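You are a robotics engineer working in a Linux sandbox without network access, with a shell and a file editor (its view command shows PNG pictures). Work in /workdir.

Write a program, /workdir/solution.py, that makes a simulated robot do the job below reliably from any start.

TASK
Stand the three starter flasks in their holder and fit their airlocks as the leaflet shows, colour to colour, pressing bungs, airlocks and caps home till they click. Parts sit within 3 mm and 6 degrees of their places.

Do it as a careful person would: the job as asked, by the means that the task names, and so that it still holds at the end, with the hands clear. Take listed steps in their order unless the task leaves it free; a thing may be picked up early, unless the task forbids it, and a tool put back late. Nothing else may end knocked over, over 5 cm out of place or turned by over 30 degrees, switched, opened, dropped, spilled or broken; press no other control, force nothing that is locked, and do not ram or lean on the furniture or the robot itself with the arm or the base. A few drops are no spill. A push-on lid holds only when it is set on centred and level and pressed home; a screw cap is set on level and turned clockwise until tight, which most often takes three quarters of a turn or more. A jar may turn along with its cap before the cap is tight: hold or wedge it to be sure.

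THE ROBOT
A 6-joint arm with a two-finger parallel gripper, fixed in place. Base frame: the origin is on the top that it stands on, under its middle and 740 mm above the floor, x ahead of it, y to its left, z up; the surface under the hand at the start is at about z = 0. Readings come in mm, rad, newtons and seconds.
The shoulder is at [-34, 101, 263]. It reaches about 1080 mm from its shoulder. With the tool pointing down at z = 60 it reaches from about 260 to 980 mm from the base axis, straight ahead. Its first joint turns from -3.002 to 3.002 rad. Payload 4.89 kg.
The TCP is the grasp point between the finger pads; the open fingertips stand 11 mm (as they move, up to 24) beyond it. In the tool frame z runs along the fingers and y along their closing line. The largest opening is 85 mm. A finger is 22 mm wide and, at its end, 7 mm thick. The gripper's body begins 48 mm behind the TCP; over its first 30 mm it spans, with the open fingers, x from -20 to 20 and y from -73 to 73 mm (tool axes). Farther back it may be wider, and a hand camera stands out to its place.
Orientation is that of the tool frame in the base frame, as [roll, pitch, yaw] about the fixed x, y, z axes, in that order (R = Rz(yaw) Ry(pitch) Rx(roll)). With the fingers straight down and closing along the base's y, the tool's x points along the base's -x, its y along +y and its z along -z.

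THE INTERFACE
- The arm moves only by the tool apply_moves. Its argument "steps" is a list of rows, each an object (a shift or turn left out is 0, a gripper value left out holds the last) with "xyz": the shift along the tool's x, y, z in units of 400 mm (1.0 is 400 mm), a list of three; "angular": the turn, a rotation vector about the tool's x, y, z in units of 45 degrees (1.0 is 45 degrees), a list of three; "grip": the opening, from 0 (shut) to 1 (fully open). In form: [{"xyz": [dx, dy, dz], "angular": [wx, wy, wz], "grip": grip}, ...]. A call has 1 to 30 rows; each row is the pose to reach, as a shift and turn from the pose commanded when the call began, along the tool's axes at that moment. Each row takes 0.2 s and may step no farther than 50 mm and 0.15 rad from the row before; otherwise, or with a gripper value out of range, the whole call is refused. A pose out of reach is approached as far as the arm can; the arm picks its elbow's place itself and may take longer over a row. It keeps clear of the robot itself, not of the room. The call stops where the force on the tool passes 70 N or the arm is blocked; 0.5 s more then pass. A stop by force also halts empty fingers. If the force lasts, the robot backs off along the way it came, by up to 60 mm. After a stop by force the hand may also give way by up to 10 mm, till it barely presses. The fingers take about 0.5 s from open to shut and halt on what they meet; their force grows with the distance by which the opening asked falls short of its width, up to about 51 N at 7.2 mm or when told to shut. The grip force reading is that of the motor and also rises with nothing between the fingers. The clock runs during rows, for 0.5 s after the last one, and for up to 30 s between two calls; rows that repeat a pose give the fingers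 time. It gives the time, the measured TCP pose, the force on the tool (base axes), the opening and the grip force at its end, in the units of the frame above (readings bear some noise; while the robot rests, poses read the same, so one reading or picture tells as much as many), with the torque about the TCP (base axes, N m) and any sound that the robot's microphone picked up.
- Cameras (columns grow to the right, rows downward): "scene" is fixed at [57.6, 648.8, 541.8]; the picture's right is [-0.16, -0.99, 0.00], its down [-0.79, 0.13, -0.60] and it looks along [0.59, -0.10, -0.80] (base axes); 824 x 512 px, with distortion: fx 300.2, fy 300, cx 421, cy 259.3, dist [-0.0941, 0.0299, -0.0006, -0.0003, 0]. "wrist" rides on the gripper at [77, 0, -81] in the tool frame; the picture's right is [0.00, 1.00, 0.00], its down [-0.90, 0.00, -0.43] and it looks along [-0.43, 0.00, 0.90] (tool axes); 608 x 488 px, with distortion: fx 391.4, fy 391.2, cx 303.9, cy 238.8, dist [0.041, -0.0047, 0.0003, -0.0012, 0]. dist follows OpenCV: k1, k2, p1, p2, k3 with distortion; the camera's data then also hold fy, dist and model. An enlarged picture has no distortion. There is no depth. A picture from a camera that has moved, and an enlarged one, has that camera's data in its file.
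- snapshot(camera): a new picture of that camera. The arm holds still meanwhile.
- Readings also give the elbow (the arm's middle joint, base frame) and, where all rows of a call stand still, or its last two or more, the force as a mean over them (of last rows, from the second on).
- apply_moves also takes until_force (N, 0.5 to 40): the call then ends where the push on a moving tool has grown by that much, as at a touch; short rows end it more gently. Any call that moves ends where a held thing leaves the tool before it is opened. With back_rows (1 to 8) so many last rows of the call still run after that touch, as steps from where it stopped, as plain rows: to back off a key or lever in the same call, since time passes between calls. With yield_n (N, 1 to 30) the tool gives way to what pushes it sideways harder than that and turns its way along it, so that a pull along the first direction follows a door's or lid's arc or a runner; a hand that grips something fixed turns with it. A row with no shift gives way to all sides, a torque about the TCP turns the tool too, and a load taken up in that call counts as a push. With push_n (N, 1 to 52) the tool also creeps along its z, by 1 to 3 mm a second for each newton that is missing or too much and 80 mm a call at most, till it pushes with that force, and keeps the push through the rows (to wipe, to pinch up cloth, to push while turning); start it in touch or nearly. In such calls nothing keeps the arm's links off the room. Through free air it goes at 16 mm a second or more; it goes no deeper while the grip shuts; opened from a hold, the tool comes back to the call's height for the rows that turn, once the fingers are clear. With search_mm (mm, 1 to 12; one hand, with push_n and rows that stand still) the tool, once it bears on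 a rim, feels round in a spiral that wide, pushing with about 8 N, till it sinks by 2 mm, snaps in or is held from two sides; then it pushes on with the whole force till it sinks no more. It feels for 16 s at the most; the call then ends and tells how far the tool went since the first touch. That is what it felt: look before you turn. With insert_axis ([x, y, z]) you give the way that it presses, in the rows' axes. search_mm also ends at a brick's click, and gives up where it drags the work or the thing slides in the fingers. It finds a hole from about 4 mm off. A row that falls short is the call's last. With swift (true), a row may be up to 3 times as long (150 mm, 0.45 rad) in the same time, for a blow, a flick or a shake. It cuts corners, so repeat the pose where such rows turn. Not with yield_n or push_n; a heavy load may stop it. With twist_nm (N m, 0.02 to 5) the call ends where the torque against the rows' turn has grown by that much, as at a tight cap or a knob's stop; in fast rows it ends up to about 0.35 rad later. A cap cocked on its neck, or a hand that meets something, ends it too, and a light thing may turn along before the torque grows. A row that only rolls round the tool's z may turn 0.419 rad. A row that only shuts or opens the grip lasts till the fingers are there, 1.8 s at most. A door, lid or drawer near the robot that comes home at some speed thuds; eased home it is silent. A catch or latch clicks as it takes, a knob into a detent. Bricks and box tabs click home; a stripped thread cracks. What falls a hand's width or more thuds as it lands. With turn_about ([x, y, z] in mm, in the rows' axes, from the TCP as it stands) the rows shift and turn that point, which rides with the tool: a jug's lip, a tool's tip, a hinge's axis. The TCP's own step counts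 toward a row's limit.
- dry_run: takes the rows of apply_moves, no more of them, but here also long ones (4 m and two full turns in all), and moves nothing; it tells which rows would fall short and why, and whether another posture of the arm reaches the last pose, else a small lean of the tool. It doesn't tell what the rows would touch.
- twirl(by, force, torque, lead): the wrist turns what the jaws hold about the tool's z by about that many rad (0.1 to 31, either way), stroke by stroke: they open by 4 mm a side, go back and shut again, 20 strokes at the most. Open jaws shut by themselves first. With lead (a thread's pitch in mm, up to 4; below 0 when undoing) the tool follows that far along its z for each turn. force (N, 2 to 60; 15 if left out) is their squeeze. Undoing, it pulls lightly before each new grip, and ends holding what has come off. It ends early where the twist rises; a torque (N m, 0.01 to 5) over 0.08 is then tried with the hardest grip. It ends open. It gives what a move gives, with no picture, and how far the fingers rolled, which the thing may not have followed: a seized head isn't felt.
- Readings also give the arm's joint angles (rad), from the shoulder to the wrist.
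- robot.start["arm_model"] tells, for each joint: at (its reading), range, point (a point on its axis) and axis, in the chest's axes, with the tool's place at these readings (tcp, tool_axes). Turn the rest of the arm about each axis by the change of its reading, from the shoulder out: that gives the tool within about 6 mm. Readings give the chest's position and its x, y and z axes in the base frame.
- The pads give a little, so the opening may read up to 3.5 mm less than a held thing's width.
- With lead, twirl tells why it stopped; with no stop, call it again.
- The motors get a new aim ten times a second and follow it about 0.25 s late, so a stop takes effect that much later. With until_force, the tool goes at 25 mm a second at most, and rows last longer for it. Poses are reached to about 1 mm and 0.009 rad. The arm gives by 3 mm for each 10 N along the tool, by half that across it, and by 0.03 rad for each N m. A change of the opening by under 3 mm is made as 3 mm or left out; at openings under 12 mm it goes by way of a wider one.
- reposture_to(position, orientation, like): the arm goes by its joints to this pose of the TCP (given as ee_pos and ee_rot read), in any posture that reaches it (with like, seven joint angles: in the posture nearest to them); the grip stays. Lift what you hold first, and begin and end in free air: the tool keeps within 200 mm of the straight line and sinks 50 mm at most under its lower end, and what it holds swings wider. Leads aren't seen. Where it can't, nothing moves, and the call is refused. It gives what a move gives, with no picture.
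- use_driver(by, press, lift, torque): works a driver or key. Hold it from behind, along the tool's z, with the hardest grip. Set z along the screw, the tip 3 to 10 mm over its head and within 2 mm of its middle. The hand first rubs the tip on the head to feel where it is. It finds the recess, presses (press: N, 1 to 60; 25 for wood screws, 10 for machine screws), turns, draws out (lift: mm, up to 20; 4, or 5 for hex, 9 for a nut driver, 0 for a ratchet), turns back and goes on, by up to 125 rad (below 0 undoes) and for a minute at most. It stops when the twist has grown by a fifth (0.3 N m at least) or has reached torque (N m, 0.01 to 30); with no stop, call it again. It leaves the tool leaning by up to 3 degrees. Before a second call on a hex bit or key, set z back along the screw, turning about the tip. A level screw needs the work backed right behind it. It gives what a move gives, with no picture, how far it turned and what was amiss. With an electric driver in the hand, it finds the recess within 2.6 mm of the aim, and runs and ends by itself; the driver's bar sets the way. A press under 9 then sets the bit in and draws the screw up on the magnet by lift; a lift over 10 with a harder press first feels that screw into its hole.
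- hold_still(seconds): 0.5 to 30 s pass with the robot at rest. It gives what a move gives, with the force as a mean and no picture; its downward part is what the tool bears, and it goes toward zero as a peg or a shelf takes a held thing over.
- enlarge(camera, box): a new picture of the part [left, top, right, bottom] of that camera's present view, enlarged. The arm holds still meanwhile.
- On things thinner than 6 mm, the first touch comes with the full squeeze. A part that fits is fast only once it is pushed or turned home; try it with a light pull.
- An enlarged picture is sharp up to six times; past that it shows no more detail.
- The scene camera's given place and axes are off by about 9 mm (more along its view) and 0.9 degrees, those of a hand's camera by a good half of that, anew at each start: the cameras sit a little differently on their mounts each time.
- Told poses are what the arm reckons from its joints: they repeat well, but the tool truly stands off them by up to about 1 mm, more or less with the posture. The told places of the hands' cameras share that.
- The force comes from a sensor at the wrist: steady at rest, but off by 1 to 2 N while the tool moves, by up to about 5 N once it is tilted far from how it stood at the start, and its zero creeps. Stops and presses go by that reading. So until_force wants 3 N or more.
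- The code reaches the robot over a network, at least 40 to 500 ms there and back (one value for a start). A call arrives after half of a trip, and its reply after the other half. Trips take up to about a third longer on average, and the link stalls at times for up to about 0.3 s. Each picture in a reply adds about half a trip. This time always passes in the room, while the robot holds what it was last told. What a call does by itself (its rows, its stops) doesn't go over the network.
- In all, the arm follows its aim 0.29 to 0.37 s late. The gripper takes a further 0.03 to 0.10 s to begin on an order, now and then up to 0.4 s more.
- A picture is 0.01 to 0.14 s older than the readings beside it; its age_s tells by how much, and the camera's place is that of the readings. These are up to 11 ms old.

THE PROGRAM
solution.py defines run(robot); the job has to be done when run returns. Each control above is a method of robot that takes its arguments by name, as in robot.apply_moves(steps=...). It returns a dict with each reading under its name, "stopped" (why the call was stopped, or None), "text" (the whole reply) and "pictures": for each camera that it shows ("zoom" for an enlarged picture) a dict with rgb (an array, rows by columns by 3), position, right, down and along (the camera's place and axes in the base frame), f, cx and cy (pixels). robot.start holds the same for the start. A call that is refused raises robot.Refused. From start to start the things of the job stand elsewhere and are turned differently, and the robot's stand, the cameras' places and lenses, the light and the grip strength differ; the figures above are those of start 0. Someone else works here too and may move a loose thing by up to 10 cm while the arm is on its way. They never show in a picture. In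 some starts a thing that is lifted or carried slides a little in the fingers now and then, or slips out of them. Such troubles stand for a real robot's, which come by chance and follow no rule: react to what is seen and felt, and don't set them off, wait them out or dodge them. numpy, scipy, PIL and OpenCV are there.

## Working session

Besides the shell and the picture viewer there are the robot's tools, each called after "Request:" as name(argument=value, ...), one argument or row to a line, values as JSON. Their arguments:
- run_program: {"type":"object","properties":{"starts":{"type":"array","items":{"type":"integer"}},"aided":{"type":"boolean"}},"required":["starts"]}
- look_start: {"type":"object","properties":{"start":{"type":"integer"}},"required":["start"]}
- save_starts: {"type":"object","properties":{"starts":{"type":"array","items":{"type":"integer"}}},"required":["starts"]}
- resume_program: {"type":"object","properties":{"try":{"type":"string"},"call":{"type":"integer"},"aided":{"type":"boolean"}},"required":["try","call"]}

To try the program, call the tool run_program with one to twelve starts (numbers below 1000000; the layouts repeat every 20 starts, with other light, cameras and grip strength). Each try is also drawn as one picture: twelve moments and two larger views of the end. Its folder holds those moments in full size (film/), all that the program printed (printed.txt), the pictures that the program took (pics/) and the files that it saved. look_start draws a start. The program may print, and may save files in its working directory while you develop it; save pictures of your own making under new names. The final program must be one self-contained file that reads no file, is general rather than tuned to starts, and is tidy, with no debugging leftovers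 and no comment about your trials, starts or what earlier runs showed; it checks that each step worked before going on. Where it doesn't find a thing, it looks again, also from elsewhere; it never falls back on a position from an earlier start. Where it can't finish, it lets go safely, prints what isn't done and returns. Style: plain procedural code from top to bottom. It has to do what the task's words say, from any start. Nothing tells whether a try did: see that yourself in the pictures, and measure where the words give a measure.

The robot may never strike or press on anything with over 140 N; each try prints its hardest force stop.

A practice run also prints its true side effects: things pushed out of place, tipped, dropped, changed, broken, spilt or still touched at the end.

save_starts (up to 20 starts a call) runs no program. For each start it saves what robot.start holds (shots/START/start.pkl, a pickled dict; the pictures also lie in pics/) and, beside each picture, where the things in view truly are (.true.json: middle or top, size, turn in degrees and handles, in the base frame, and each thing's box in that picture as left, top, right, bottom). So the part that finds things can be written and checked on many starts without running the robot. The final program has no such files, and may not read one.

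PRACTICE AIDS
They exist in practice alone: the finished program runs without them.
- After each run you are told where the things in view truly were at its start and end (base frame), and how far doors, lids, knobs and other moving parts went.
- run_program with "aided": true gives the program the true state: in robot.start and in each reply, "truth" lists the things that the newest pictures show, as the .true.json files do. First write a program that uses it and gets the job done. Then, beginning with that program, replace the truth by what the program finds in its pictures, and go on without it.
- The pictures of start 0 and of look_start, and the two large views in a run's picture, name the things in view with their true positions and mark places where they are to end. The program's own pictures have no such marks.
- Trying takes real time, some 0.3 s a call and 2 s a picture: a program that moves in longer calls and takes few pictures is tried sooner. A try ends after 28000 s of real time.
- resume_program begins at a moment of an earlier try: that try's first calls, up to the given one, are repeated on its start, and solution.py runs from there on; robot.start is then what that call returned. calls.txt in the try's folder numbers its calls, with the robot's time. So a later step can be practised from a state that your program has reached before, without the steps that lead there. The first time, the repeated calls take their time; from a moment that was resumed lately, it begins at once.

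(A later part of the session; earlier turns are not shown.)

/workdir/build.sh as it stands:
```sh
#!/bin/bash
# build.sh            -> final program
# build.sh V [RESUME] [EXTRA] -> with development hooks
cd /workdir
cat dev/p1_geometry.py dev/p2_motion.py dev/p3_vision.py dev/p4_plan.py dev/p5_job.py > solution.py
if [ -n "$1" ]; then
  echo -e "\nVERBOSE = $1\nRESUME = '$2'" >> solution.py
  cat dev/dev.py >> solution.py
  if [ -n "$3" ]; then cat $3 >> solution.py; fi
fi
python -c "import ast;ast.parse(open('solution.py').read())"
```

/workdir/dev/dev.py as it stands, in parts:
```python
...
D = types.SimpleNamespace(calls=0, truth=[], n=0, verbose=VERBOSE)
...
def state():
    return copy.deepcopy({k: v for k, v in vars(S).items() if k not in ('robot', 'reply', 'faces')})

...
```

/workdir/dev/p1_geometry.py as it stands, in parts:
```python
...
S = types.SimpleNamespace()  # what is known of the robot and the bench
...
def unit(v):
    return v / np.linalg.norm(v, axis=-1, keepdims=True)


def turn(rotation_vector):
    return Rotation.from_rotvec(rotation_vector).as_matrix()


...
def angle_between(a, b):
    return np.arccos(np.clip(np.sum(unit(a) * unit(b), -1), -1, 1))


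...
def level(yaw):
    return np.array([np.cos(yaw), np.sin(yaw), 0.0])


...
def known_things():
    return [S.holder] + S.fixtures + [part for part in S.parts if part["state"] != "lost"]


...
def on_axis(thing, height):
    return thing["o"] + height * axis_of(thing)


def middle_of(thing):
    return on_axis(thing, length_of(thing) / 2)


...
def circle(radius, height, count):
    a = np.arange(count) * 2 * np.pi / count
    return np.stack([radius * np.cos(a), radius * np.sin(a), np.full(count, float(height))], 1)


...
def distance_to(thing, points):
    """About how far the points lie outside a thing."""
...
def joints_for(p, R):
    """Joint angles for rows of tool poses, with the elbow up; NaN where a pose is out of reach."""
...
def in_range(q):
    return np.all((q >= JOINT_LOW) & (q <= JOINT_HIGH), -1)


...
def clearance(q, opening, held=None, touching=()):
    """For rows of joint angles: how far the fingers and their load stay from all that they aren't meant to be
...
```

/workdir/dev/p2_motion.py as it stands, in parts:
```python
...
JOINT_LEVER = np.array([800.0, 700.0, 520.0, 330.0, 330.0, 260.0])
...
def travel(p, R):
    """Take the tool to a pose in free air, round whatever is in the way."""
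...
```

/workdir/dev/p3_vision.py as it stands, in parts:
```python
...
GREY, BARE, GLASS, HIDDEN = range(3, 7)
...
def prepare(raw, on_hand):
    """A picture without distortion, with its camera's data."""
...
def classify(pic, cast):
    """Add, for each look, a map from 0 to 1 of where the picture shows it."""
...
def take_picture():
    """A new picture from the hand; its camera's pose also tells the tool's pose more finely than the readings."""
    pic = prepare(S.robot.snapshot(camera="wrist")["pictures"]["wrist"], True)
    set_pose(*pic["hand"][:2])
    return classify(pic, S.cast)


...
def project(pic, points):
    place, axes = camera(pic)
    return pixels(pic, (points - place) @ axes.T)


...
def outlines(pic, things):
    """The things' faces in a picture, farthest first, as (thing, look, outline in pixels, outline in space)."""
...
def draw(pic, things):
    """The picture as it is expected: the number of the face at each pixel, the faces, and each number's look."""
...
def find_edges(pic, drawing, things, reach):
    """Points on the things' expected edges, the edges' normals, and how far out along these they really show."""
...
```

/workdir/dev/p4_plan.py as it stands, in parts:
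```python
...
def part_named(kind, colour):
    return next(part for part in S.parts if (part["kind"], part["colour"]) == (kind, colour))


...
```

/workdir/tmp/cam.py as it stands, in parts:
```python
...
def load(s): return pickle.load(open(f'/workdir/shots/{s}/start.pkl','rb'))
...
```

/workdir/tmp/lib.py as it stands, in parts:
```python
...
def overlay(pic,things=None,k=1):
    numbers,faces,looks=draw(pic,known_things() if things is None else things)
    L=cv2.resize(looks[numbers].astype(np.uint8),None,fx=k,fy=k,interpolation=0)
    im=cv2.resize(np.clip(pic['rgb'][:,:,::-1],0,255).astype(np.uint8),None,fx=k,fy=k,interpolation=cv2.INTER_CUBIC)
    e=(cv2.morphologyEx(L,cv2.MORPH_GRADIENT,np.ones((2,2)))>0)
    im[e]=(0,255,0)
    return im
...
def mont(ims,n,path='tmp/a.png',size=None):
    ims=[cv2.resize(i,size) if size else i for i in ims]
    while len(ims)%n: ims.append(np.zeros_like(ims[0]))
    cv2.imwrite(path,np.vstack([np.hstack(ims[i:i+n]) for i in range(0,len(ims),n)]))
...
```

```bash
cd /workdir && cut -c1-230 runs/031_start0/full.txt | head -110; wc -l solution.py
```

```text
    1 t2.7 n1  p [376.2 480.1 360.2] off [-0.2 -0.2  0.2] F [ 0.  -0.5 -0.4] T [0.07, 0.0, -0.01] w 85.1  
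    2 t4.2 n4  p [254.6 477.9 375.2] off [-0.5 -0.   1. ] F [ 1.4  0.6 -0.2] T [-0.07, 0.26, 0.04] w 85.1  
    4 t8.8 n3  p [353.1 505.4 379.4] off [ 0.4 -0.1 -0.6] F [ 0.1  0.  -0.4] T [-0.01, 0.05, 0.02] w 85.1  
    6 t10.7 n5  p [360.7 297.1 375.8] off [ 0.2 -0.4  0. ] F [ 0.9  0.2 -0.8] T [-0.06, 0.24, -0.01] w 85.1  
    8 t13.0 n7  p [128.1 504.7 375.1] off [-0.3 -0.2  0.5] F [0.2 0.  0.3] T [0.02, 0.08, 0.01] w 85.1  
    10 t14.9 n5  p [ 66.  347.2 357.4] off [ 0.  -0.7 -0.3] F [ 0.9  0.4 -0.4] T [-0.06, 0.25, -0.01] w 85.1  
    12 t17.7 n9  p [ 31.6 742.6 374.5] off [-0.3 -0.  -0.1] F [0.4 0.  0.3] T [0.02, 0.08, 0.03] w 85.1  
    14 t20.2 n8  p [297.3 730.2 376.3] off [ 0.1 -0.7  0.6] F [-0.6  0.2  0.5] T [-0.06, -0.1, -0.02] w 85.1  
    16 t22.4 n6  p [191.  583.9 222.4] off [ 0.2 -0.6 -0.2] F [ 0.2  0.2 -0.7] T [-0.06, 0.04, -0.01] w 85.1  
    18 t24.4 n5  p [293.  517.3 218.5] off [ 0.4 -0.4  0.4] F [0.4 0.4 0.1] T [-0.06, 0.11, 0.03] w 85.1  
survey [193.1 490.1  -0. ] [ -1.9  -0.9 -12.4] [-0.3  0.5  0.1] ['leaflet', 'stand'] lost []
  plan: none for blue bung
  plan red cap: lean -0 lowest 1.5 cost 0+2 open 59.0 away [ 0. -0. 70.]
  plan bell: lean -0 lowest 33 cost 0+0 open 39.5 away [-0. -0. 70.]
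== aside blue bung blue call 19 t 24.4 cpu 27
  plan blue bung: lean -0 lowest 22 cost 0+0 open 56.0 away [-0.  0. 70.]
    20 t48.5 n10  p [ 90.7 615.2 114.4] off [-0.1 -0.1 -0.1] F [0.1 0.2 0.1] T [-0.03, 0.02, 0.02] w 56.0  
  look 21: moved 0.9 [blue bung est [ 91.4 614.6  16. ] tilt 0.0 err [ 0.4 -0.4  0. ] true tilt 0 z [0.0, 32.0]]
    22 t49.6 n1  p [ 91.8 613.8  93.3] off [ 0.4 -0.7 -0.2] F [-0.1  0.6 -0.1] T [-0.08, -0.01, 0.02] w 56.0  
    23 t52.3 n2 {'until_force': 8} p [ 91.2 614.8  44.8] off [ 0.1 -0.5  0.1] F [0.1 0.2 0.3] T [-0.03, 0.02, 0.02] w 56.0  
    24 t53.4 n1  p [ 91.  615.1  45.7] off [-0.1 -0.2  1. ] F [0.5 0.5 2.4] T [0.04, -0.02, 0.01] w 31.2  
    25 t54.8 n3  p [ 90.9 614.4  91.1] off [-0.2 -0.9  0.4] F [ 0.1  0.3 -0.6] T [-0.04, 0.01, 0.01] w 31.2 h [ 90.9 614.5  46.6]  
    26 t59.3 n18  p [483.  349.4  90.9] off [ 0.  -0.5  0.4] F [-0.2  0.2 -0.5] T [-0.04, -0.03, 0.02] w 31.2 h [483.  349.5  46.4]  
  load 27: shift [-3.2  0.   3.2] turn [ 0.3  3.  -0. ] [blue bung est [481.9 347.9  59. ] tilt 3.2 err [-1.1 -2.1 -2. ] true tilt 0 z [45.0, 77.0]]
    28 t60.6 n2  p [485.4 353.2  58.9] off [ 0.3 -0.1 -0.4] F [ 0.4 -0.1 -0.5] T [0.01, 0.07, 0.02] w 31.2 h [482.7 349.4  11.5]  
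    29 t62.2 n1 {'until_force': 4} p [485.7 353.   46.2] off [0. 0. 0.] F [-0.3  0.2  0.2] T [-0.05, -0.02, 0.02] w 31.2 h [483.  349.3  -1.2]  stopped in row 1: the force on the tool changed by as much a
    30 t63.3 n1  p [485.6 353.1  46.2] off [-0.1  0.1  0. ] F [-0.1  0.4  0. ] T [-0.06, 0.01, 0.02] w 56.0  
    31 t64.9 n4  p [485.4 353.6 116. ] off [-0.3  0.6 -0.2] F [ 0.1 -0.3 -1. ] T [0.03, 0.03, 0.0] w 56.0  
  look 32: moved 1.8 [blue bung est [484.3 351.2  16. ] tilt 0.0 err [ 0.3  0.2 -0. ] true tilt 0 z [0.0, 32.0]]
  done [blue bung est [484.3 351.2  16. ] tilt 0.0 err [ 0.3  0.2 -0. ] true tilt 0 z [0.0, 32.0]]
  plan red cap: lean -0 lowest 1.5 cost 0+2 open 59.0 away [ 0. -0. 70.]
  plan bell: lean -0 lowest 33 cost 0+0 open 39.5 away [-0. -0. 70.]
== aside blue airlock blue call 32 t 64.9 cpu 28
  plan blue airlock: lean -105 lowest 58 cost 25+33 open 51.5 away [-14.2   6.4  68.2]
    34 t75.0 n38  p [191.4 601.6 112.6] off [0.2 0.8 0.5] F [-0.3 -0.2 -0.5] T [0.02, -0.07, 0.04] w 52.0  
  look 35: moved 4.3 [blue airlock est [198.1 610.8  28.2] tilt 92.6 err [ 1.1 -1.2  3.2] true tilt 92 z [6.0, 45.0]]
    36 t76.2 n1  p [195.1 598.1  94.9] off [0.2 0.6 0.5] F [-0.2  0.2 -0.2] T [-0.03, -0.05, 0.02] w 52.0  
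    37 t78.8 n2 {'until_force': 8} p [205.7 593.4  46.4] off [ 0.4  0.4 -0.1] F [-0.7  0.2 -0.2] T [-0.04, -0.11, 0.02] w 52.0  
    38 t80.6 n1  p [205.7 593.4  46.7] off [0.4 0.4 0.2] F [-0.3  0.3 -0.2] T [-0.07, -0.07, 0.01] w 33.9  
    39 t81.9 n3  p [205.9 593.2  92.8] off [0.6 0.2 0.3] F [-0.2  0.4 -1. ] T [-0.09, -0.06, -0.01] w 33.9 h [174.3 650.7  75.9]  
    40 t84.9 n11  p [375.7 580.2  83.3] off [0.4 0.4 0.5] F [ 0.1 -0.4 -0.7] T [0.03, 0.06, 0.01] w 33.9 h [411.9 633.9  63.6]  
  load 41: shift [-0.7 -0.2  0.6] turn [ 0.1 -3.6 -0. ] [blue airlock est [386.8 594.6  63.5] tilt 93.6 err [-0.2 -1.4  2.5] true tilt 90 z [42.0, 79.0]]
    42 t86.2 n2  p [375.5 581.   49.1] off [ 0.5  0.6 -0.4] F [ 0.1  0.  -0.5] T [-0.02, 0.08, 0.0] w 33.9 h [411.2 634.1  28.6]  
    43 t87.6 n1 {'until_force': 4} p [375.3 580.5  41.2] off [0. 0. 0.] F [-0.3 -0.5 -0.8] T [0.03, 0.03, 0.02] w 33.6 h [411.5 633.3  20.7]  stopped in row 1: the force on the tool changed by as much a
    44 t88.7 n1  p [375.3 580.6  41.3] off [0.  0.1 0.1] F [-0.2 -0.6 -0.7] T [0.04, 0.02, 0.02] w 51.2  
    45 t90.2 n4  p [382.5 598.7 109.4] off [0.3 1.1 0.7] F [-0.4  0.6 -0.9] T [-0.12, -0.01, 0.03] w 51.2  
  look 46: moved 1.7 [blue airlock est [386.4 593.1  17. ] tilt 90.0 err [ 0.4  0.1 -0. ] true tilt 90 z [-3.0, 37.0]]
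  done [blue airlock est [386.4 593.1  17. ] tilt 90.0 err [ 0.4  0.1 -0. ] true tilt 90 z [-3.0, 37.0]]
  plan red cap: lean -0 lowest 1.5 cost 0+2 open 59.0 away [ 0. -0. 70.]
  plan bell: lean -0 lowest 33 cost 0+0 open 39.5 away [-0. -0. 70.]
== fit blue flask blue call 46 t 90.2 cpu 29
  plan blue flask: lean -0 lowest 113 cost 0+6 open 53.0 away [ 0. -0. 70.]
    47 t93.8 n11  p [358.  237.  207.2] off [1.  0.7 1.4] F [-0.4  0.2  0.7] T [-0.05, -0.06, 0.01] w 54.4  
  look 48: moved 2.0 [blue flask est [357.6 238.2  70. ] tilt 0.0 err [ 2.6 -0.8 -0. ] true tilt 0 z [0.0, 140.0]]
    49 t94.9 n1  p [357.3 238.2 185.2] off [1.  0.7 1.4] F [-0.2  0.  -0.2] T [0.01, -0.04, 0.02] w 54.4  
    50 t97.6 n2 {'until_force': 8} p [357.6 238.2 136.2] off [1.  0.7 1.8] F [-0.2  0.3  0.3] T [-0.05, -0.03, 0.02] w 54.4  
    51 t99.3 n1  p [357.6 238.1 136.3] off [1.  0.6 1.9] F [ 0.3 -0.6  0.2] T [0.01, 0.03, 0.01] w 35.2  
    52 t100.6 n3  p [358.  238.  182.2] off [1.4 0.5 1.8] F [ 0.  -0.2 -3.3] T [0.02, -0.01, 0.0] w 35.2 h [358.3 237.9  46.4]  
    53 t104.1 n13  p [193.  598.5 188.4] off [-0.1  0.4  0.6] F [ 0.3  0.5 -3.7] T [-0.05, 0.04, 0.02] w 35.2 h [192.7 597.6  52.6]  
  load 54: shift [-6.4  0.1  5. ] turn [0.  6.  0.1] [blue flask est [193.2 598.1 117.5] tilt 6.4 err [ 1.2  2.1 -4.5] true tilt 0 z [51.0, 192.0]]
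    55 t105.7 n3  p [191.  591.  193.1] off [0.7 0.2 1. ] F [-0.3  0.1 -2.5] T [-0.04, -0.03, 0.01] w 35.2 h [192.8 597.4  53. ]  
  load 56: shift [-2.7  0.1  4.4] turn [0.1 1.7 0.1] [blue flask est [194.1 598.7 119. ] tilt 2.3 err [ 2.1  3.7 -8. ] true tilt 5 z [52.0, 202.0]]
    57 t106.8 n1  p [188.5 588.  172. ] off [0.4 0.4 1.3] F [-0.5 -0.1 -3.1] T [-0.01, -0.07, 0.01] w 35.2 h [192.5 599.   28.2]  
    58 t108.9 n2 {'until_force': 5} p [189.5 587.7 146.2] off [0. 0. 0.] F [-0.3 -0.1 -2.7] T [0.02, -0.06, 0.02] w 35.2 h [193.5 598.7   2.4]  stopped in row 2: the force on the tool changed by as much a
    59 t109.8 n1  p [189.6 587.4 146.2] off [-0.  -0.5  4.3] F [-0.3  0.3  5.5] T [-0.05, 0.04, 0.02] w 35.2 h [193.6 598.7   2.5]  
    60 t110.7 n1  p [190.3 589.6 145.9] off [0.5 1.4 9.1] F [ 0.9  1.4 16.4] T [-0.12, -0.08, 0.05] w 35.2 h [195.1 601.4   2.2]  
    61 t111.6 n1  p [189.5 588.1 145.8] off [-0.6 -0.2  0.8] F [-0.7  1.  -0.5] T [0.08, 0.04, -0.02] w 34.7 h [193.9 599.3   2. ]  
    62 t112.8 n1  p [189.4 587.9 145.1] off [-0.7 -0.4  0.1] F [-0.2  0.3  0.2] T [-0.03, -0.03, 0.01] w 53.6  
    63 t114.3 n4  p [186.2 580.2 215. ] off [-1.1 -1.4  0.3] F [-0.3 -0.5 -0.3] T [0.07, -0.06, -0.01] w 53.6  
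  done NO CLICK [blue flask est [194.2 599.6  75.5] tilt 3.4 err [ 1.2  1.6 -0.5] true tilt 0 z [6.0, 146.0]]
  plan red cap: lean -0 lowest 1.5 cost 0+2 open 59.0 away [ 0. -0. 70.]
  plan bell: lean -0 lowest 33 cost 0+0 open 39.5 away [-0. -0. 70.]
== fit yellow flask yellow call 64 t 114.3 cpu 30
  plan yellow flask: lean 30 lowest 113 cost 8+7 open 53.0 away [-17.5  30.3  60.6]
    65 t119.0 n17  p [ 27.3 266.8 198.4] off [ 0.  -0.7 -0.5] F [-0.7  0.4 -0.6] T [-0.09, -0.1, 0.04] w 53.6  
  look 66: moved 1.6 [yellow flask est [ 48.6 233.3  70. ] tilt 0.0 err [ 0.6 -1.7 -0. ] true tilt 0 z [0.0, 140.0]]
    67 t120.1 n1  p [ 34.5 257.3 181. ] off [-0.1 -0.8 -0.6] F [-0.6  0.7 -0.3] T [-0.11, -0.08, 0.02] w 53.6  
    68 t122.8 n2 {'until_force': 8} p [ 46.9 236.6 139. ] off [ 0.5 -1.3  0.2] F [ 0.3  0.2 -0.8] T [-0.08, 0.01, -0.01] w 53.6  
    69 t124.5 n1  p [ 46.7 236.6 139.1] off [ 0.3 -1.3  0.3] F [ 0.3  0.9 -0.5] T [-0.14, 0.0, -0.02] w 35.5  
    70 t125.9 n3  p [ 46.1 236.8 184.3] off [-0.3 -1.1 -0.5] F [ 0.   0.  -4.1] T [-0.08, -0.03, 0.0] w 35.5 h [ 48.6 232.9  46.1]  
    71 t128.7 n10  p [178.9 500.8 192.1] off [-0.9 -0.1  0. ] F [-0.6  0.3 -3.4] T [-0.03, -0.12, 0.01] w 35.5 h [191.2 491.5  54.6]  
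  load 72: shift [-7.  -0.   8.7] turn [ 0.4  8.2 -0.2] [yellow flask est [188.3 494.8 120.6] tilt 5.0 err [ 2.3 -1.2 -2.4] true tilt 5 z [49.0, 197.0]]
    73 t130.5 n4  p [167.2 503.5 193. ] off [-0.9 -0.6 -0.1] F [-0.8  0.3 -3.3] T [-0.02, -0.11, 0.0] w 35.5 h [191.4 490.8  54.6]  
  load 74: shift [-0.6 -0.   1.4] turn [-0.   1.1  0. ] [yellow flask est [187.1 495.1 123.3] tilt 4.0 err [ 3.1 -1.9 -2.7] true tilt 13 z [46.0, 206.0]]
    75 t131.6 n1  p [168.6 502.6 169.9] off [-0.6 -0.8 -0.1] F [-0.9 -0.4 -2.8] T [0.06, -0.07, 0.07] w 35.5 h [193.7 489.8  31.1]  
    76 t133.5 n2 {'until_force': 5} p [169.5 501.1 148.6] off [0. 0. 0.] F [-1.1  0.2 -2. ] T [-0.01, -0.06, 0.03] w 35.5 h [194.6 488.1   9.9]  stopped in row 2: the force on the tool changed by as much a
    77 t134.4 n1  p [169.7 502.3 148.4] off [-0.5  1.4  3.4] F [-2.9 -1.   8.4] T [-0.26, 0.06, 0.01] w 35.5 h [194.7 488.9   9.7]  
    78 t135.3 n1  p [169.5 502.8 148.4] off [-1.   2.6  6.8] F [-2.8 -1.4 16.3] T [-0.33, 0.21, 0.02] w 35.5 h [194.6 488.9   9.8]  
    79 t136.3 n1  p [168.2 500.6 148.5] off [-0.5  0.4 -0.3] F [-1.2  0.4 -3. ] T [-0.04, -0.15, 0.0] w 35.5 h [193.9 487.2   9.9]  
    80 t137.4 n1  p [168.4 500.8 148.7] off [-0.3  0.6 -0.1] F [-0.9  0.4 -0.3] T [-0.05, -0.16, 0.01] w 53.1  
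    81 t138.9 n4  p [123.  515.1 200.4] off [-0.7  0.8 -0.2] F [-0.9  0.  -0.2] T [-0.01, -0.17, 0.03] w 53.1  
  done NO CLICK [yellow flask est [194.6 492.2  77.9] tilt 2.5 err [ 3.6 -1.8 -2.1] true tilt 8 z [5.0, 155.0]]
  plan red cap: lean -0 lowest 1.5 cost 0+2 open 59.0 away [ 0. -0. 70.]
  plan bell: lean -0 lowest 33 cost 0+0 open 39.5 away [-0. -0. 70.]
== fit red flask red call 82 t 138.9 cpu 31
  plan red flask: lean -0 lowest 113 cost 0+6 open 53.0 away [ 0. -0. 70.]
    83 t142.0 n9  p [359.2 442.4 207. ] off [0.1 0.9 1.2] F [-0.1  0.4  0. ] T [-0.06, 0.01, 0.0] w 53.1  
  look 84: moved 1.0 [red flask est [359.5 440.6  70. ] tilt 0.0 err [ 1.5 -2.4  0. ] true tilt 0 z [0.0, 140.0]]
    85 t143.1 n1  p [359.  440.6 184.9] off [-0.2  1.4  1.4] F [-0.3  0.  -0.1] T [-0.01, -0.04, 0.01] w 53.1  
    86 t145.8 n2 {'until_force': 8} p [359.3 440.  135.1] off [-0.4  0.8  0.7] F [-0.4 -0.4  0.5] T [0.06, -0.05, 0.02] w 53.1  
    87 t147.1 n1  p [359.3 440.  135.4] off [-0.4  0.8  1. ] F [-0.8 -1.   0. ] T [0.02, 0.02, 0.02] w 35.5  
    88 t148.4 n3  p [359.6 440.2 181.5] off [0. 0. 0.] F [-0.4  0.1 -0.8] T [-0.01, -0.06, -0.02] w 0.0 h [359.8 439.9  45.7]  stopped in row 3: the held thing left the tool; the commande
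1468 solution.py
```

View /workdir/runs/031_start0/film.png

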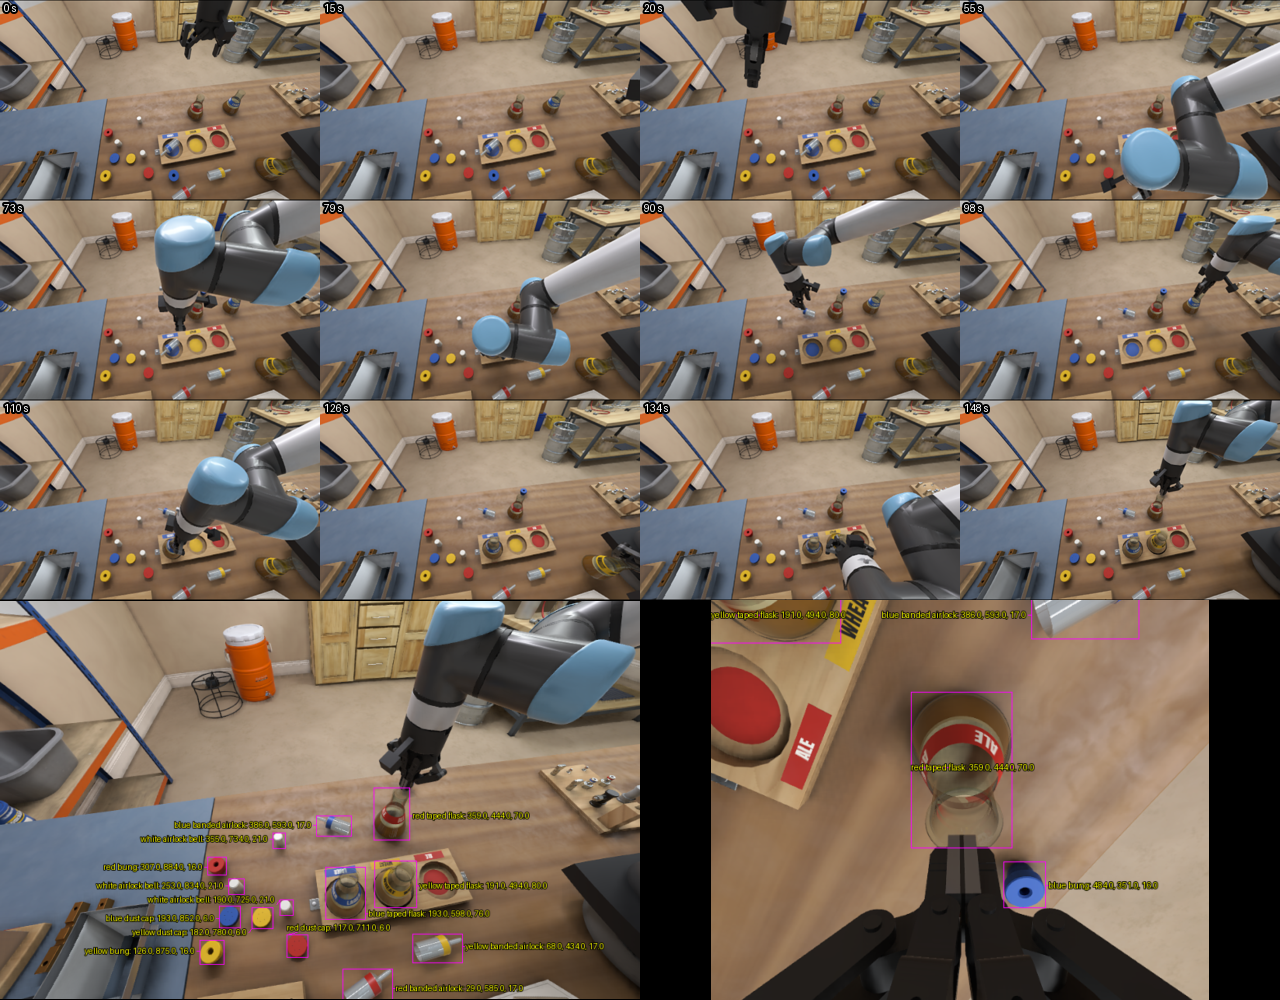

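```bash
cd /workdir && cat >> tmp/lib.py <<'EOF'
def load_pic(run,call):
    raw,st,T=pickle.load(open(f'runs/{run}/log/p{call:04d}.pkl','rb'))
    S.faces={}; vars(S).update(st)
    return classify(prepare(raw,True),S.cast),T
def crop(im,pic,P,half,k):
    c=(project(pic,P)*k).astype(int); h=int(half*k)
    im=cv2.copyMakeBorder(im,h,h,h,h,cv2.BORDER_CONSTANT)
    c=np.clip(c,0,np.array(im.shape[1::-1])-2*h)
    return im[c[1]:c[1]+2*h,c[0]:c[0]+2*h]
def rgb_im(pic,k=1): return cv2.resize(np.clip(pic['rgb'][:,:,::-1],0,255).astype(np.uint8),None,fx=k,fy=k,interpolation=cv2.INTER_CUBIC)
EOF
cat > tmp/t8.py <<'EOF'
exec(open('/workdir/tmp/lib.py').read())
ims=[]
for c in map(int,sys.argv[2:]):
    pic,T=load_pic(sys.argv[1],c); ims.append(overlay(pic))
mont(ims,3)
EOF
python tmp/t8.py 031_start0 27 41 48 54 72 84
```

```text
(no output)
```

View /workdir/tmp/a.png

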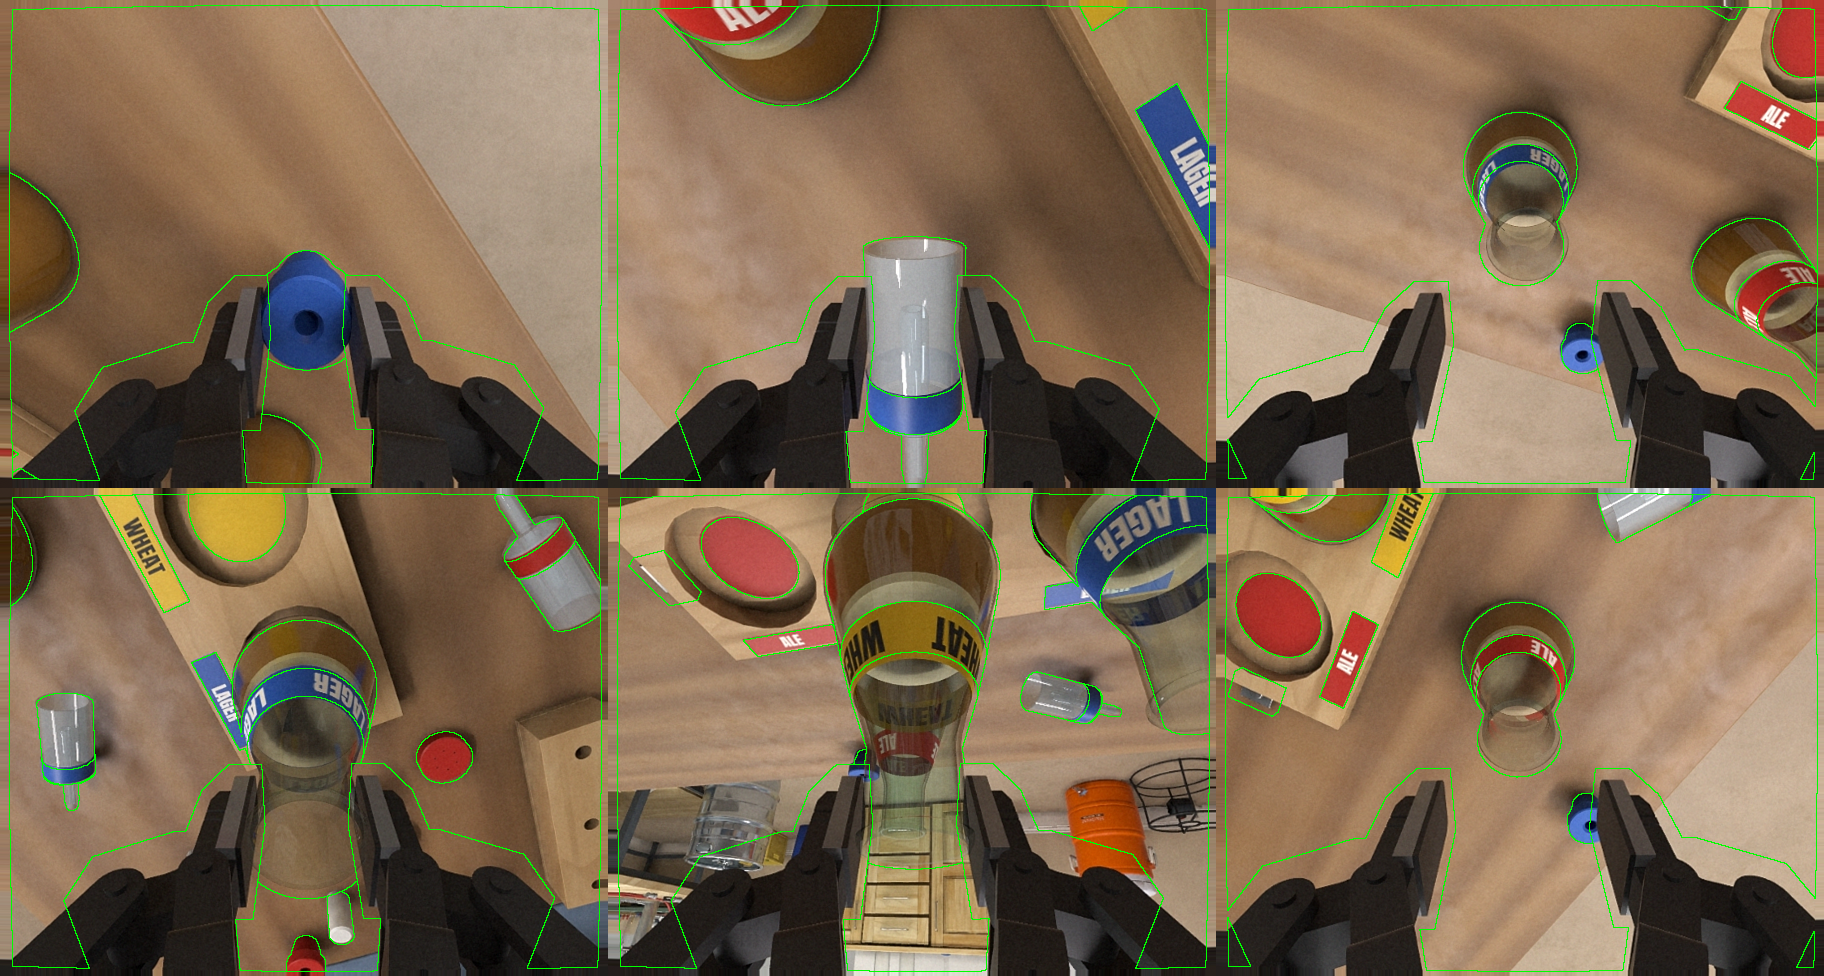

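```bash
cd /workdir && cat >> tmp/lib.py <<'EOF'
def fine_overlay(pic,things,k=4,reach=None):
    im=rgb_im(pic,k)
    for thing,look,outline,pts in outlines(pic,things):
        cv2.polylines(im,[np.round(((outline+0.5)*k-0.5)*16).astype(np.int32)],True,(0,255,0) if look<BARE else (0,140,0),1,cv2.LINE_AA,4)
    if reach:
        pts,n,off=find_edges(pic,draw(pic,known_things()),things,reach)
        for p in project(pic,pts)+n*off[:,None]: cv2.circle(im,tuple(np.round(((p+0.5)*k-0.5)*16).astype(int).tolist()),24,(255,0,255),-1,cv2.LINE_AA,4)
    return im
EOF
cat > tmp/t9.py <<'EOF'
exec(open('/workdir/tmp/lib.py').read())
ims=[]
for c in map(int,sys.argv[2:]):
    pic,T=load_pic(sys.argv[1],c)
    part=S.held or min([p for p in S.parts if p['state']!='lost'],key=lambda p:np.linalg.norm(middle_of(p)-S.p-S.R[:,2]*100))
    ims.append(crop(fine_overlay(pic,[part],3,4),pic,middle_of(part),100,3))
mont(ims,3)
EOF
python tmp/t9.py 031_start0 27 21 48 54 72 41
```

```text
(no output)
```

View /workdir/tmp/a.png

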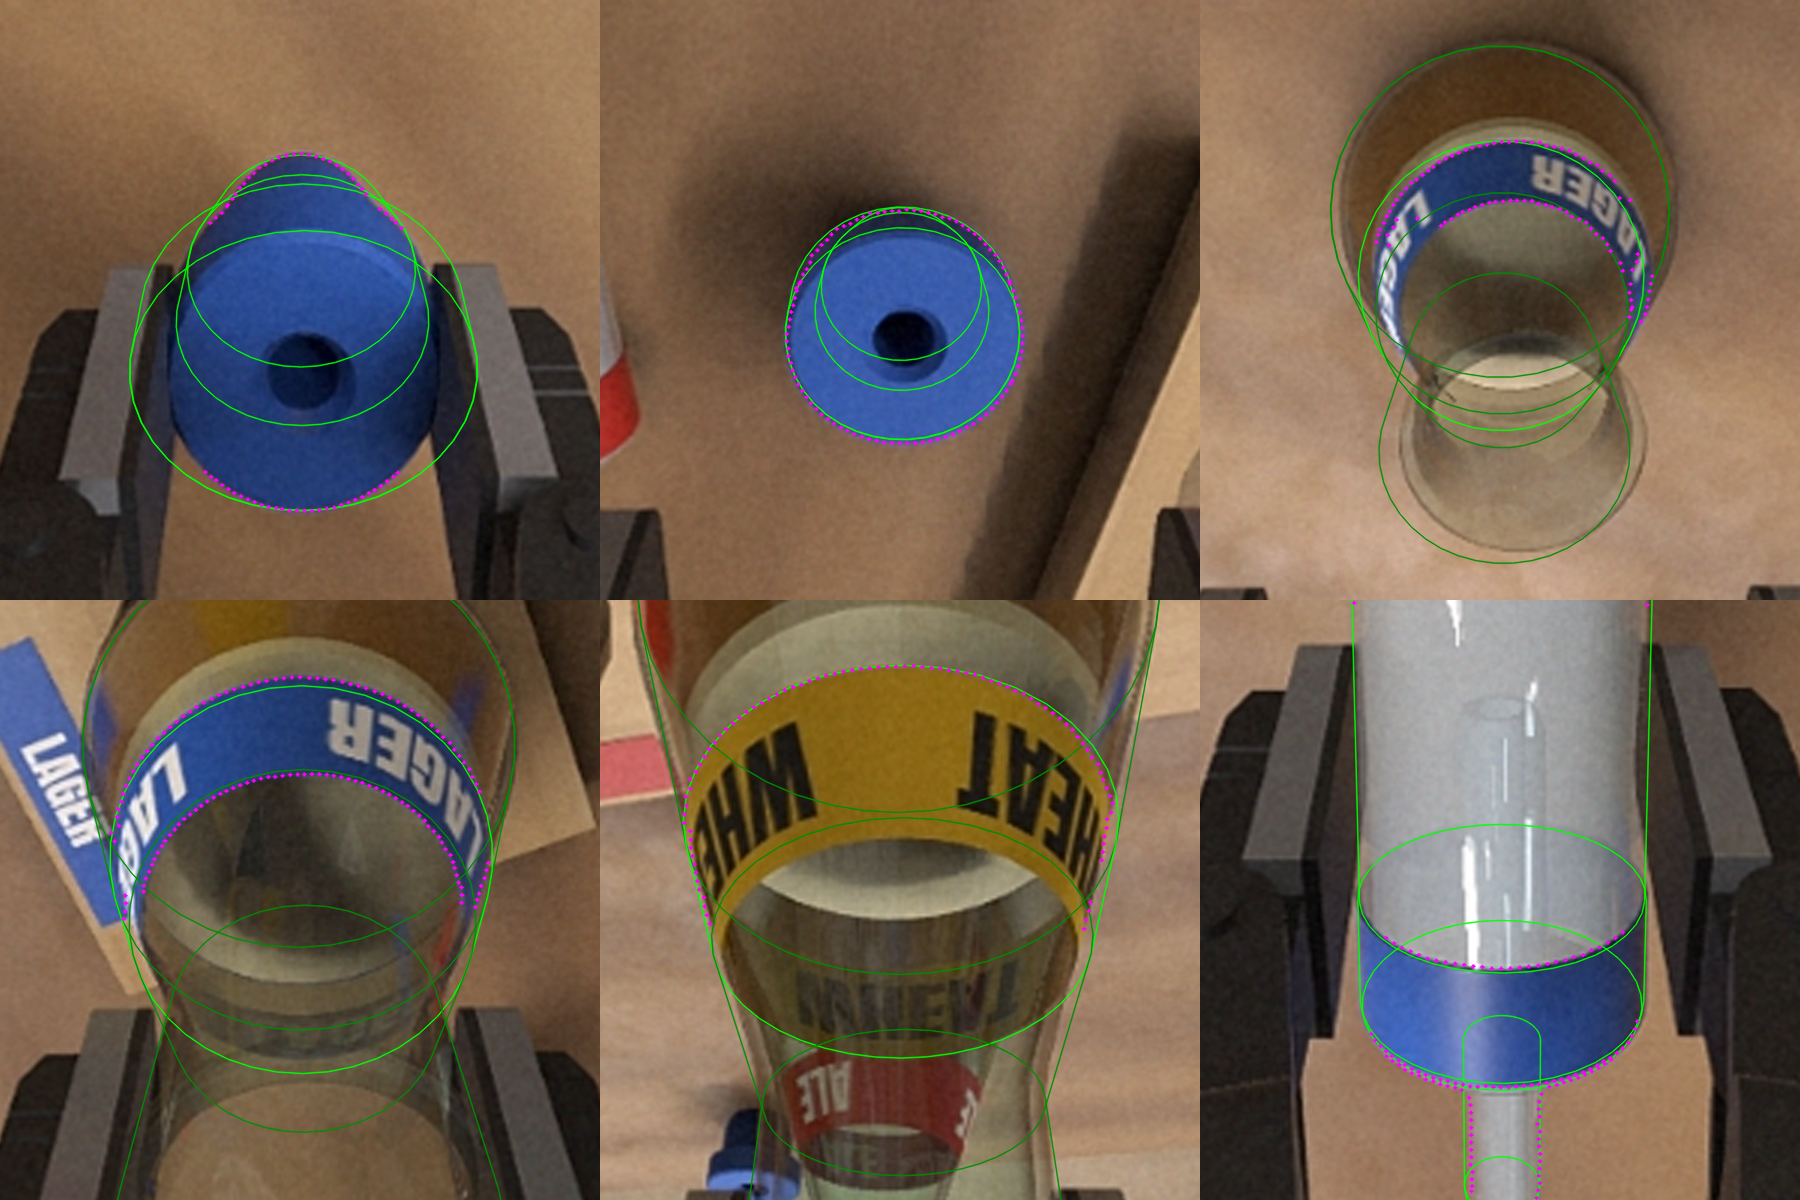

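```bash
cd /workdir && python - <<'EOF'
import pickle,glob,numpy as np
for f in sorted(glob.glob('runs/00[1-4]*/log.pkl'))[:3]:
    L=pickle.load(open(f,'rb')); k=0
    for e in L:
        p=e[1]
        if 'dist' not in p or not np.any(p['dist']):
            R=e[3]; print(f,e[0],p['rgb'].shape,{k:v for k,v in p.items() if k not in('rgb',)}, (np.array([p['right'],p['down'],p['along']])@R).round(3).tolist()); k+=1
            if k>1: break
EOF
cat > dev/x_shapes.py <<'EOF'

def close_view(target, distance, tilt, away):
    best = None
    for b in np.arange(24) * np.pi / 12:
        out = np.array([np.sin(tilt) * np.cos(b), np.sin(tilt) * np.sin(b), np.cos(tilt)])
        for roll in np.arange(12) * np.pi / 6:
            right = unit(np.cross(out, level(roll)))
            R = np.stack([right, np.cross(-out, right), -out], -1) @ turn([-0.12, 0, 0]) @ S.camera_axes
            p = target + distance * out - R @ S.camera_place
            q = joints_for(p, R)
            if not in_range(q): continue
            cost = np.linalg.norm((q - joints_for(S.aim_p, S.aim_R)) * JOINT_LEVER) + sum(3000 * max(1.2 - angle_between(out * (1, 1, 0), d * (1, 1, 0)), 0) for d in away)
            if best is not None and cost > best[0]: continue
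            f, r = clearance(q[None], 85)
            sight = target + np.arange(50, distance, 10)[:, None] * out
            if min(f[0], r[0]) < 15 or any(distance_to(t, sight).min() < 25 < distance_to(t, target) for t in known_things()): continue
            best = cost, p, R, out
    return best

def experiment():
    for kind, colour, h, dist, tilts in (('flask', 'red', 75, 230, (10, 35, 55, 70, 80, 80)), ('bung', 'red', 16, 180, (10, 40, 55, 70, 75)), ('cap', 'yellow', 6, 180, (10, 40, 55, 70)),
                                  ('airlock', 'yellow', 47, 190, (5, 25, 40, 50, 50)), ('bell', None, 21, 180, (10, 40, 60, 72))):
        part = part_named(kind, colour) if colour else max([p for p in S.parts if p['kind'] == 'bell'], key=lambda p: p['o'][0])
        away = []
        for tilt in tilts:
            b = close_view(on_axis(part, h), dist, np.radians(tilt), away)
            if b is None: print('no view', kind, tilt); continue
            away = away[-2:] + [b[3]]
            try: travel(b[1], b[2])
            except Trouble as e: print(e); continue
            pic = take_picture()
            c = project(pic, on_axis(part, h)); half = {'flask': 130, 'airlock': 120}.get(kind, 65)
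            box = [int(max(0, c[0] - half * 1.24)), int(max(0, c[1] - half)), int(min(608, c[0] + half * 1.24)), int(min(488, c[1] + half))]
            r = S.robot.enlarge(camera='wrist', box=box)
            pickle.dump((r['pictures']['zoom'], state(), D.truth), open(f'log/z{D.calls:04d}.pkl', 'wb'))
            print(kind, tilt, D.calls)
EOF
./build.sh 1 /workdir/runs/031_start0/log/c0019.pkl dev/x_shapes.py
```

```text
(no output)
```

Request:
resume_program(
  try="031_start0",
  call=19,
  aided=true,
)

```text
start 0: the program ran to its end; ended at 141 s after 73 calls; force stops 0; side effects: none; picture: runs/032_start0/film.png
truly, at the start (base frame, mm): red taped flask middle [358.0, 443.0, 70.0], turned -66.0 degrees; white airlock bell middle [355.0, 734.0, 21.0], turned -94.0 degrees; yellow taped flask middle [48.0, 235.0, 70.0], turned -85.0 degrees; white airlock bell middle [190.0, 725.0, 21.0], turned 113.0 degrees; blue taped flask middle [355.0, 239.0, 70.0], turned -109.0 degrees; white airlock bell middle [253.0, 834.0, 21.0], turned 175.0 degrees; red bung middle [307.0, 884.0, 16.0], turned -151.0 degrees; red banded airlock middle [29.0, 585.0, 17.0], turned -156.0 degrees; red dust cap middle [117.0, 711.0, 6.0], turned 88.0 degrees; yellow bung middle [126.0, 875.0, 16.0], turned -176.0 degrees; yellow banded airlock middle [68.0, 434.0, 17.0], turned -171.0 degrees; yellow dust cap middle [182.0, 780.0, 6.0], turned -75.0 degrees; blue bung middle [91.0, 615.0, 16.0], turned -131.0 degrees; blue banded airlock middle [197.0, 612.0, 25.0], turned -57.0 degrees; blue dust cap middle [193.0, 852.0, 6.0], turned 75.0 degrees
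truly, at the end (base frame, mm): red taped flask middle [358.0, 443.0, 70.0], turned -66.0 degrees; white airlock bell middle [355.0, 734.0, 21.0], turned -94.0 degrees; yellow taped flask middle [48.0, 235.0, 70.0], turned -85.0 degrees; white airlock bell middle [190.0, 725.0, 21.0], turned 113.0 degrees; white airlock bell middle [253.0, 834.0, 21.0], turned 175.0 degrees; red banded airlock middle [29.0, 585.0, 17.0], turned -156.0 degrees; red dust cap middle [117.0, 711.0, 6.0], turned 88.0 degrees; yellow banded airlock middle [68.0, 434.0, 17.0], turned -171.0 degrees; blue bung middle [91.0, 615.0, 16.0], turned -131.0 degrees; blue banded airlock middle [197.0, 612.0, 25.0], turned -57.0 degrees; airlock stand middle [28.0, 795.0, 18.0], turned 90.0 degrees; grain hopper middle [128.0, 1035.0, 50.0], turned 180.0 degrees; bronze bearing block middle [203.0, 1140.0, 11.0], turned 90.0 degrees; bronze bearing block middle [203.0, 1195.0, 11.0], turned 90.0 degrees
flask 10 22
flask 35 25
flask 55 28
flask 70 31
flask 80 34
flask 80 37
bung 10 40
bung 40 43
bung 55 46
bung 70 49
bung 75 52
cap 10 55
cap 40 58
cap 55 62
cap 70 65
airlock 5 68
airlock 25 71
airlock 40 74
airlock 50 77
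airlock 50 80
bell 10 83
bell 40 86
bell 60 89
bell 72 92
```

```bash
cd /workdir && cat >> tmp/lib.py <<'EOF'
def load_zoom(run,call):
    raw,st,T=pickle.load(open(f'runs/{run}/log/z{call:04d}.pkl','rb'))
    S.faces={}; vars(S).update(st)
    return raw,T
EOF
cat > tmp/t10.py <<'EOF'
exec(open('/workdir/tmp/lib.py').read())
raw,T=load_zoom('032_start0',31)
print({k:(v if k!='rgb' else v.shape) for k,v in raw.items()}); print(np.array([raw['right'],raw['down'],raw['along']])@S.R)
ims=[]
for c in (22,31,37,40,49,52,55,65,68,77,83,92):
    raw,T=load_zoom('032_start0',c); ims.append(raw['rgb'][:,:,::-1])
mont(ims,4,size=(496,400))
EOF
python tmp/t10.py
```

```text
{'position': array([171.7, 332.6, 153.1]), 'right': array([-0.5 ,  0.87, -0.  ]), 'down': array([0.19, 0.12, 0.97]), 'along': array([ 0.84,  0.49, -0.23]), 'f': 736.2, 'cx': 303.2, 'cy': 326.4, 'age_s': 0.111, 'rgb': (486, 608, 3)}
[[-0.    1.    0.  ]
 [-0.9  -0.   -0.43]
 [-0.43 -0.    0.9 ]]
```

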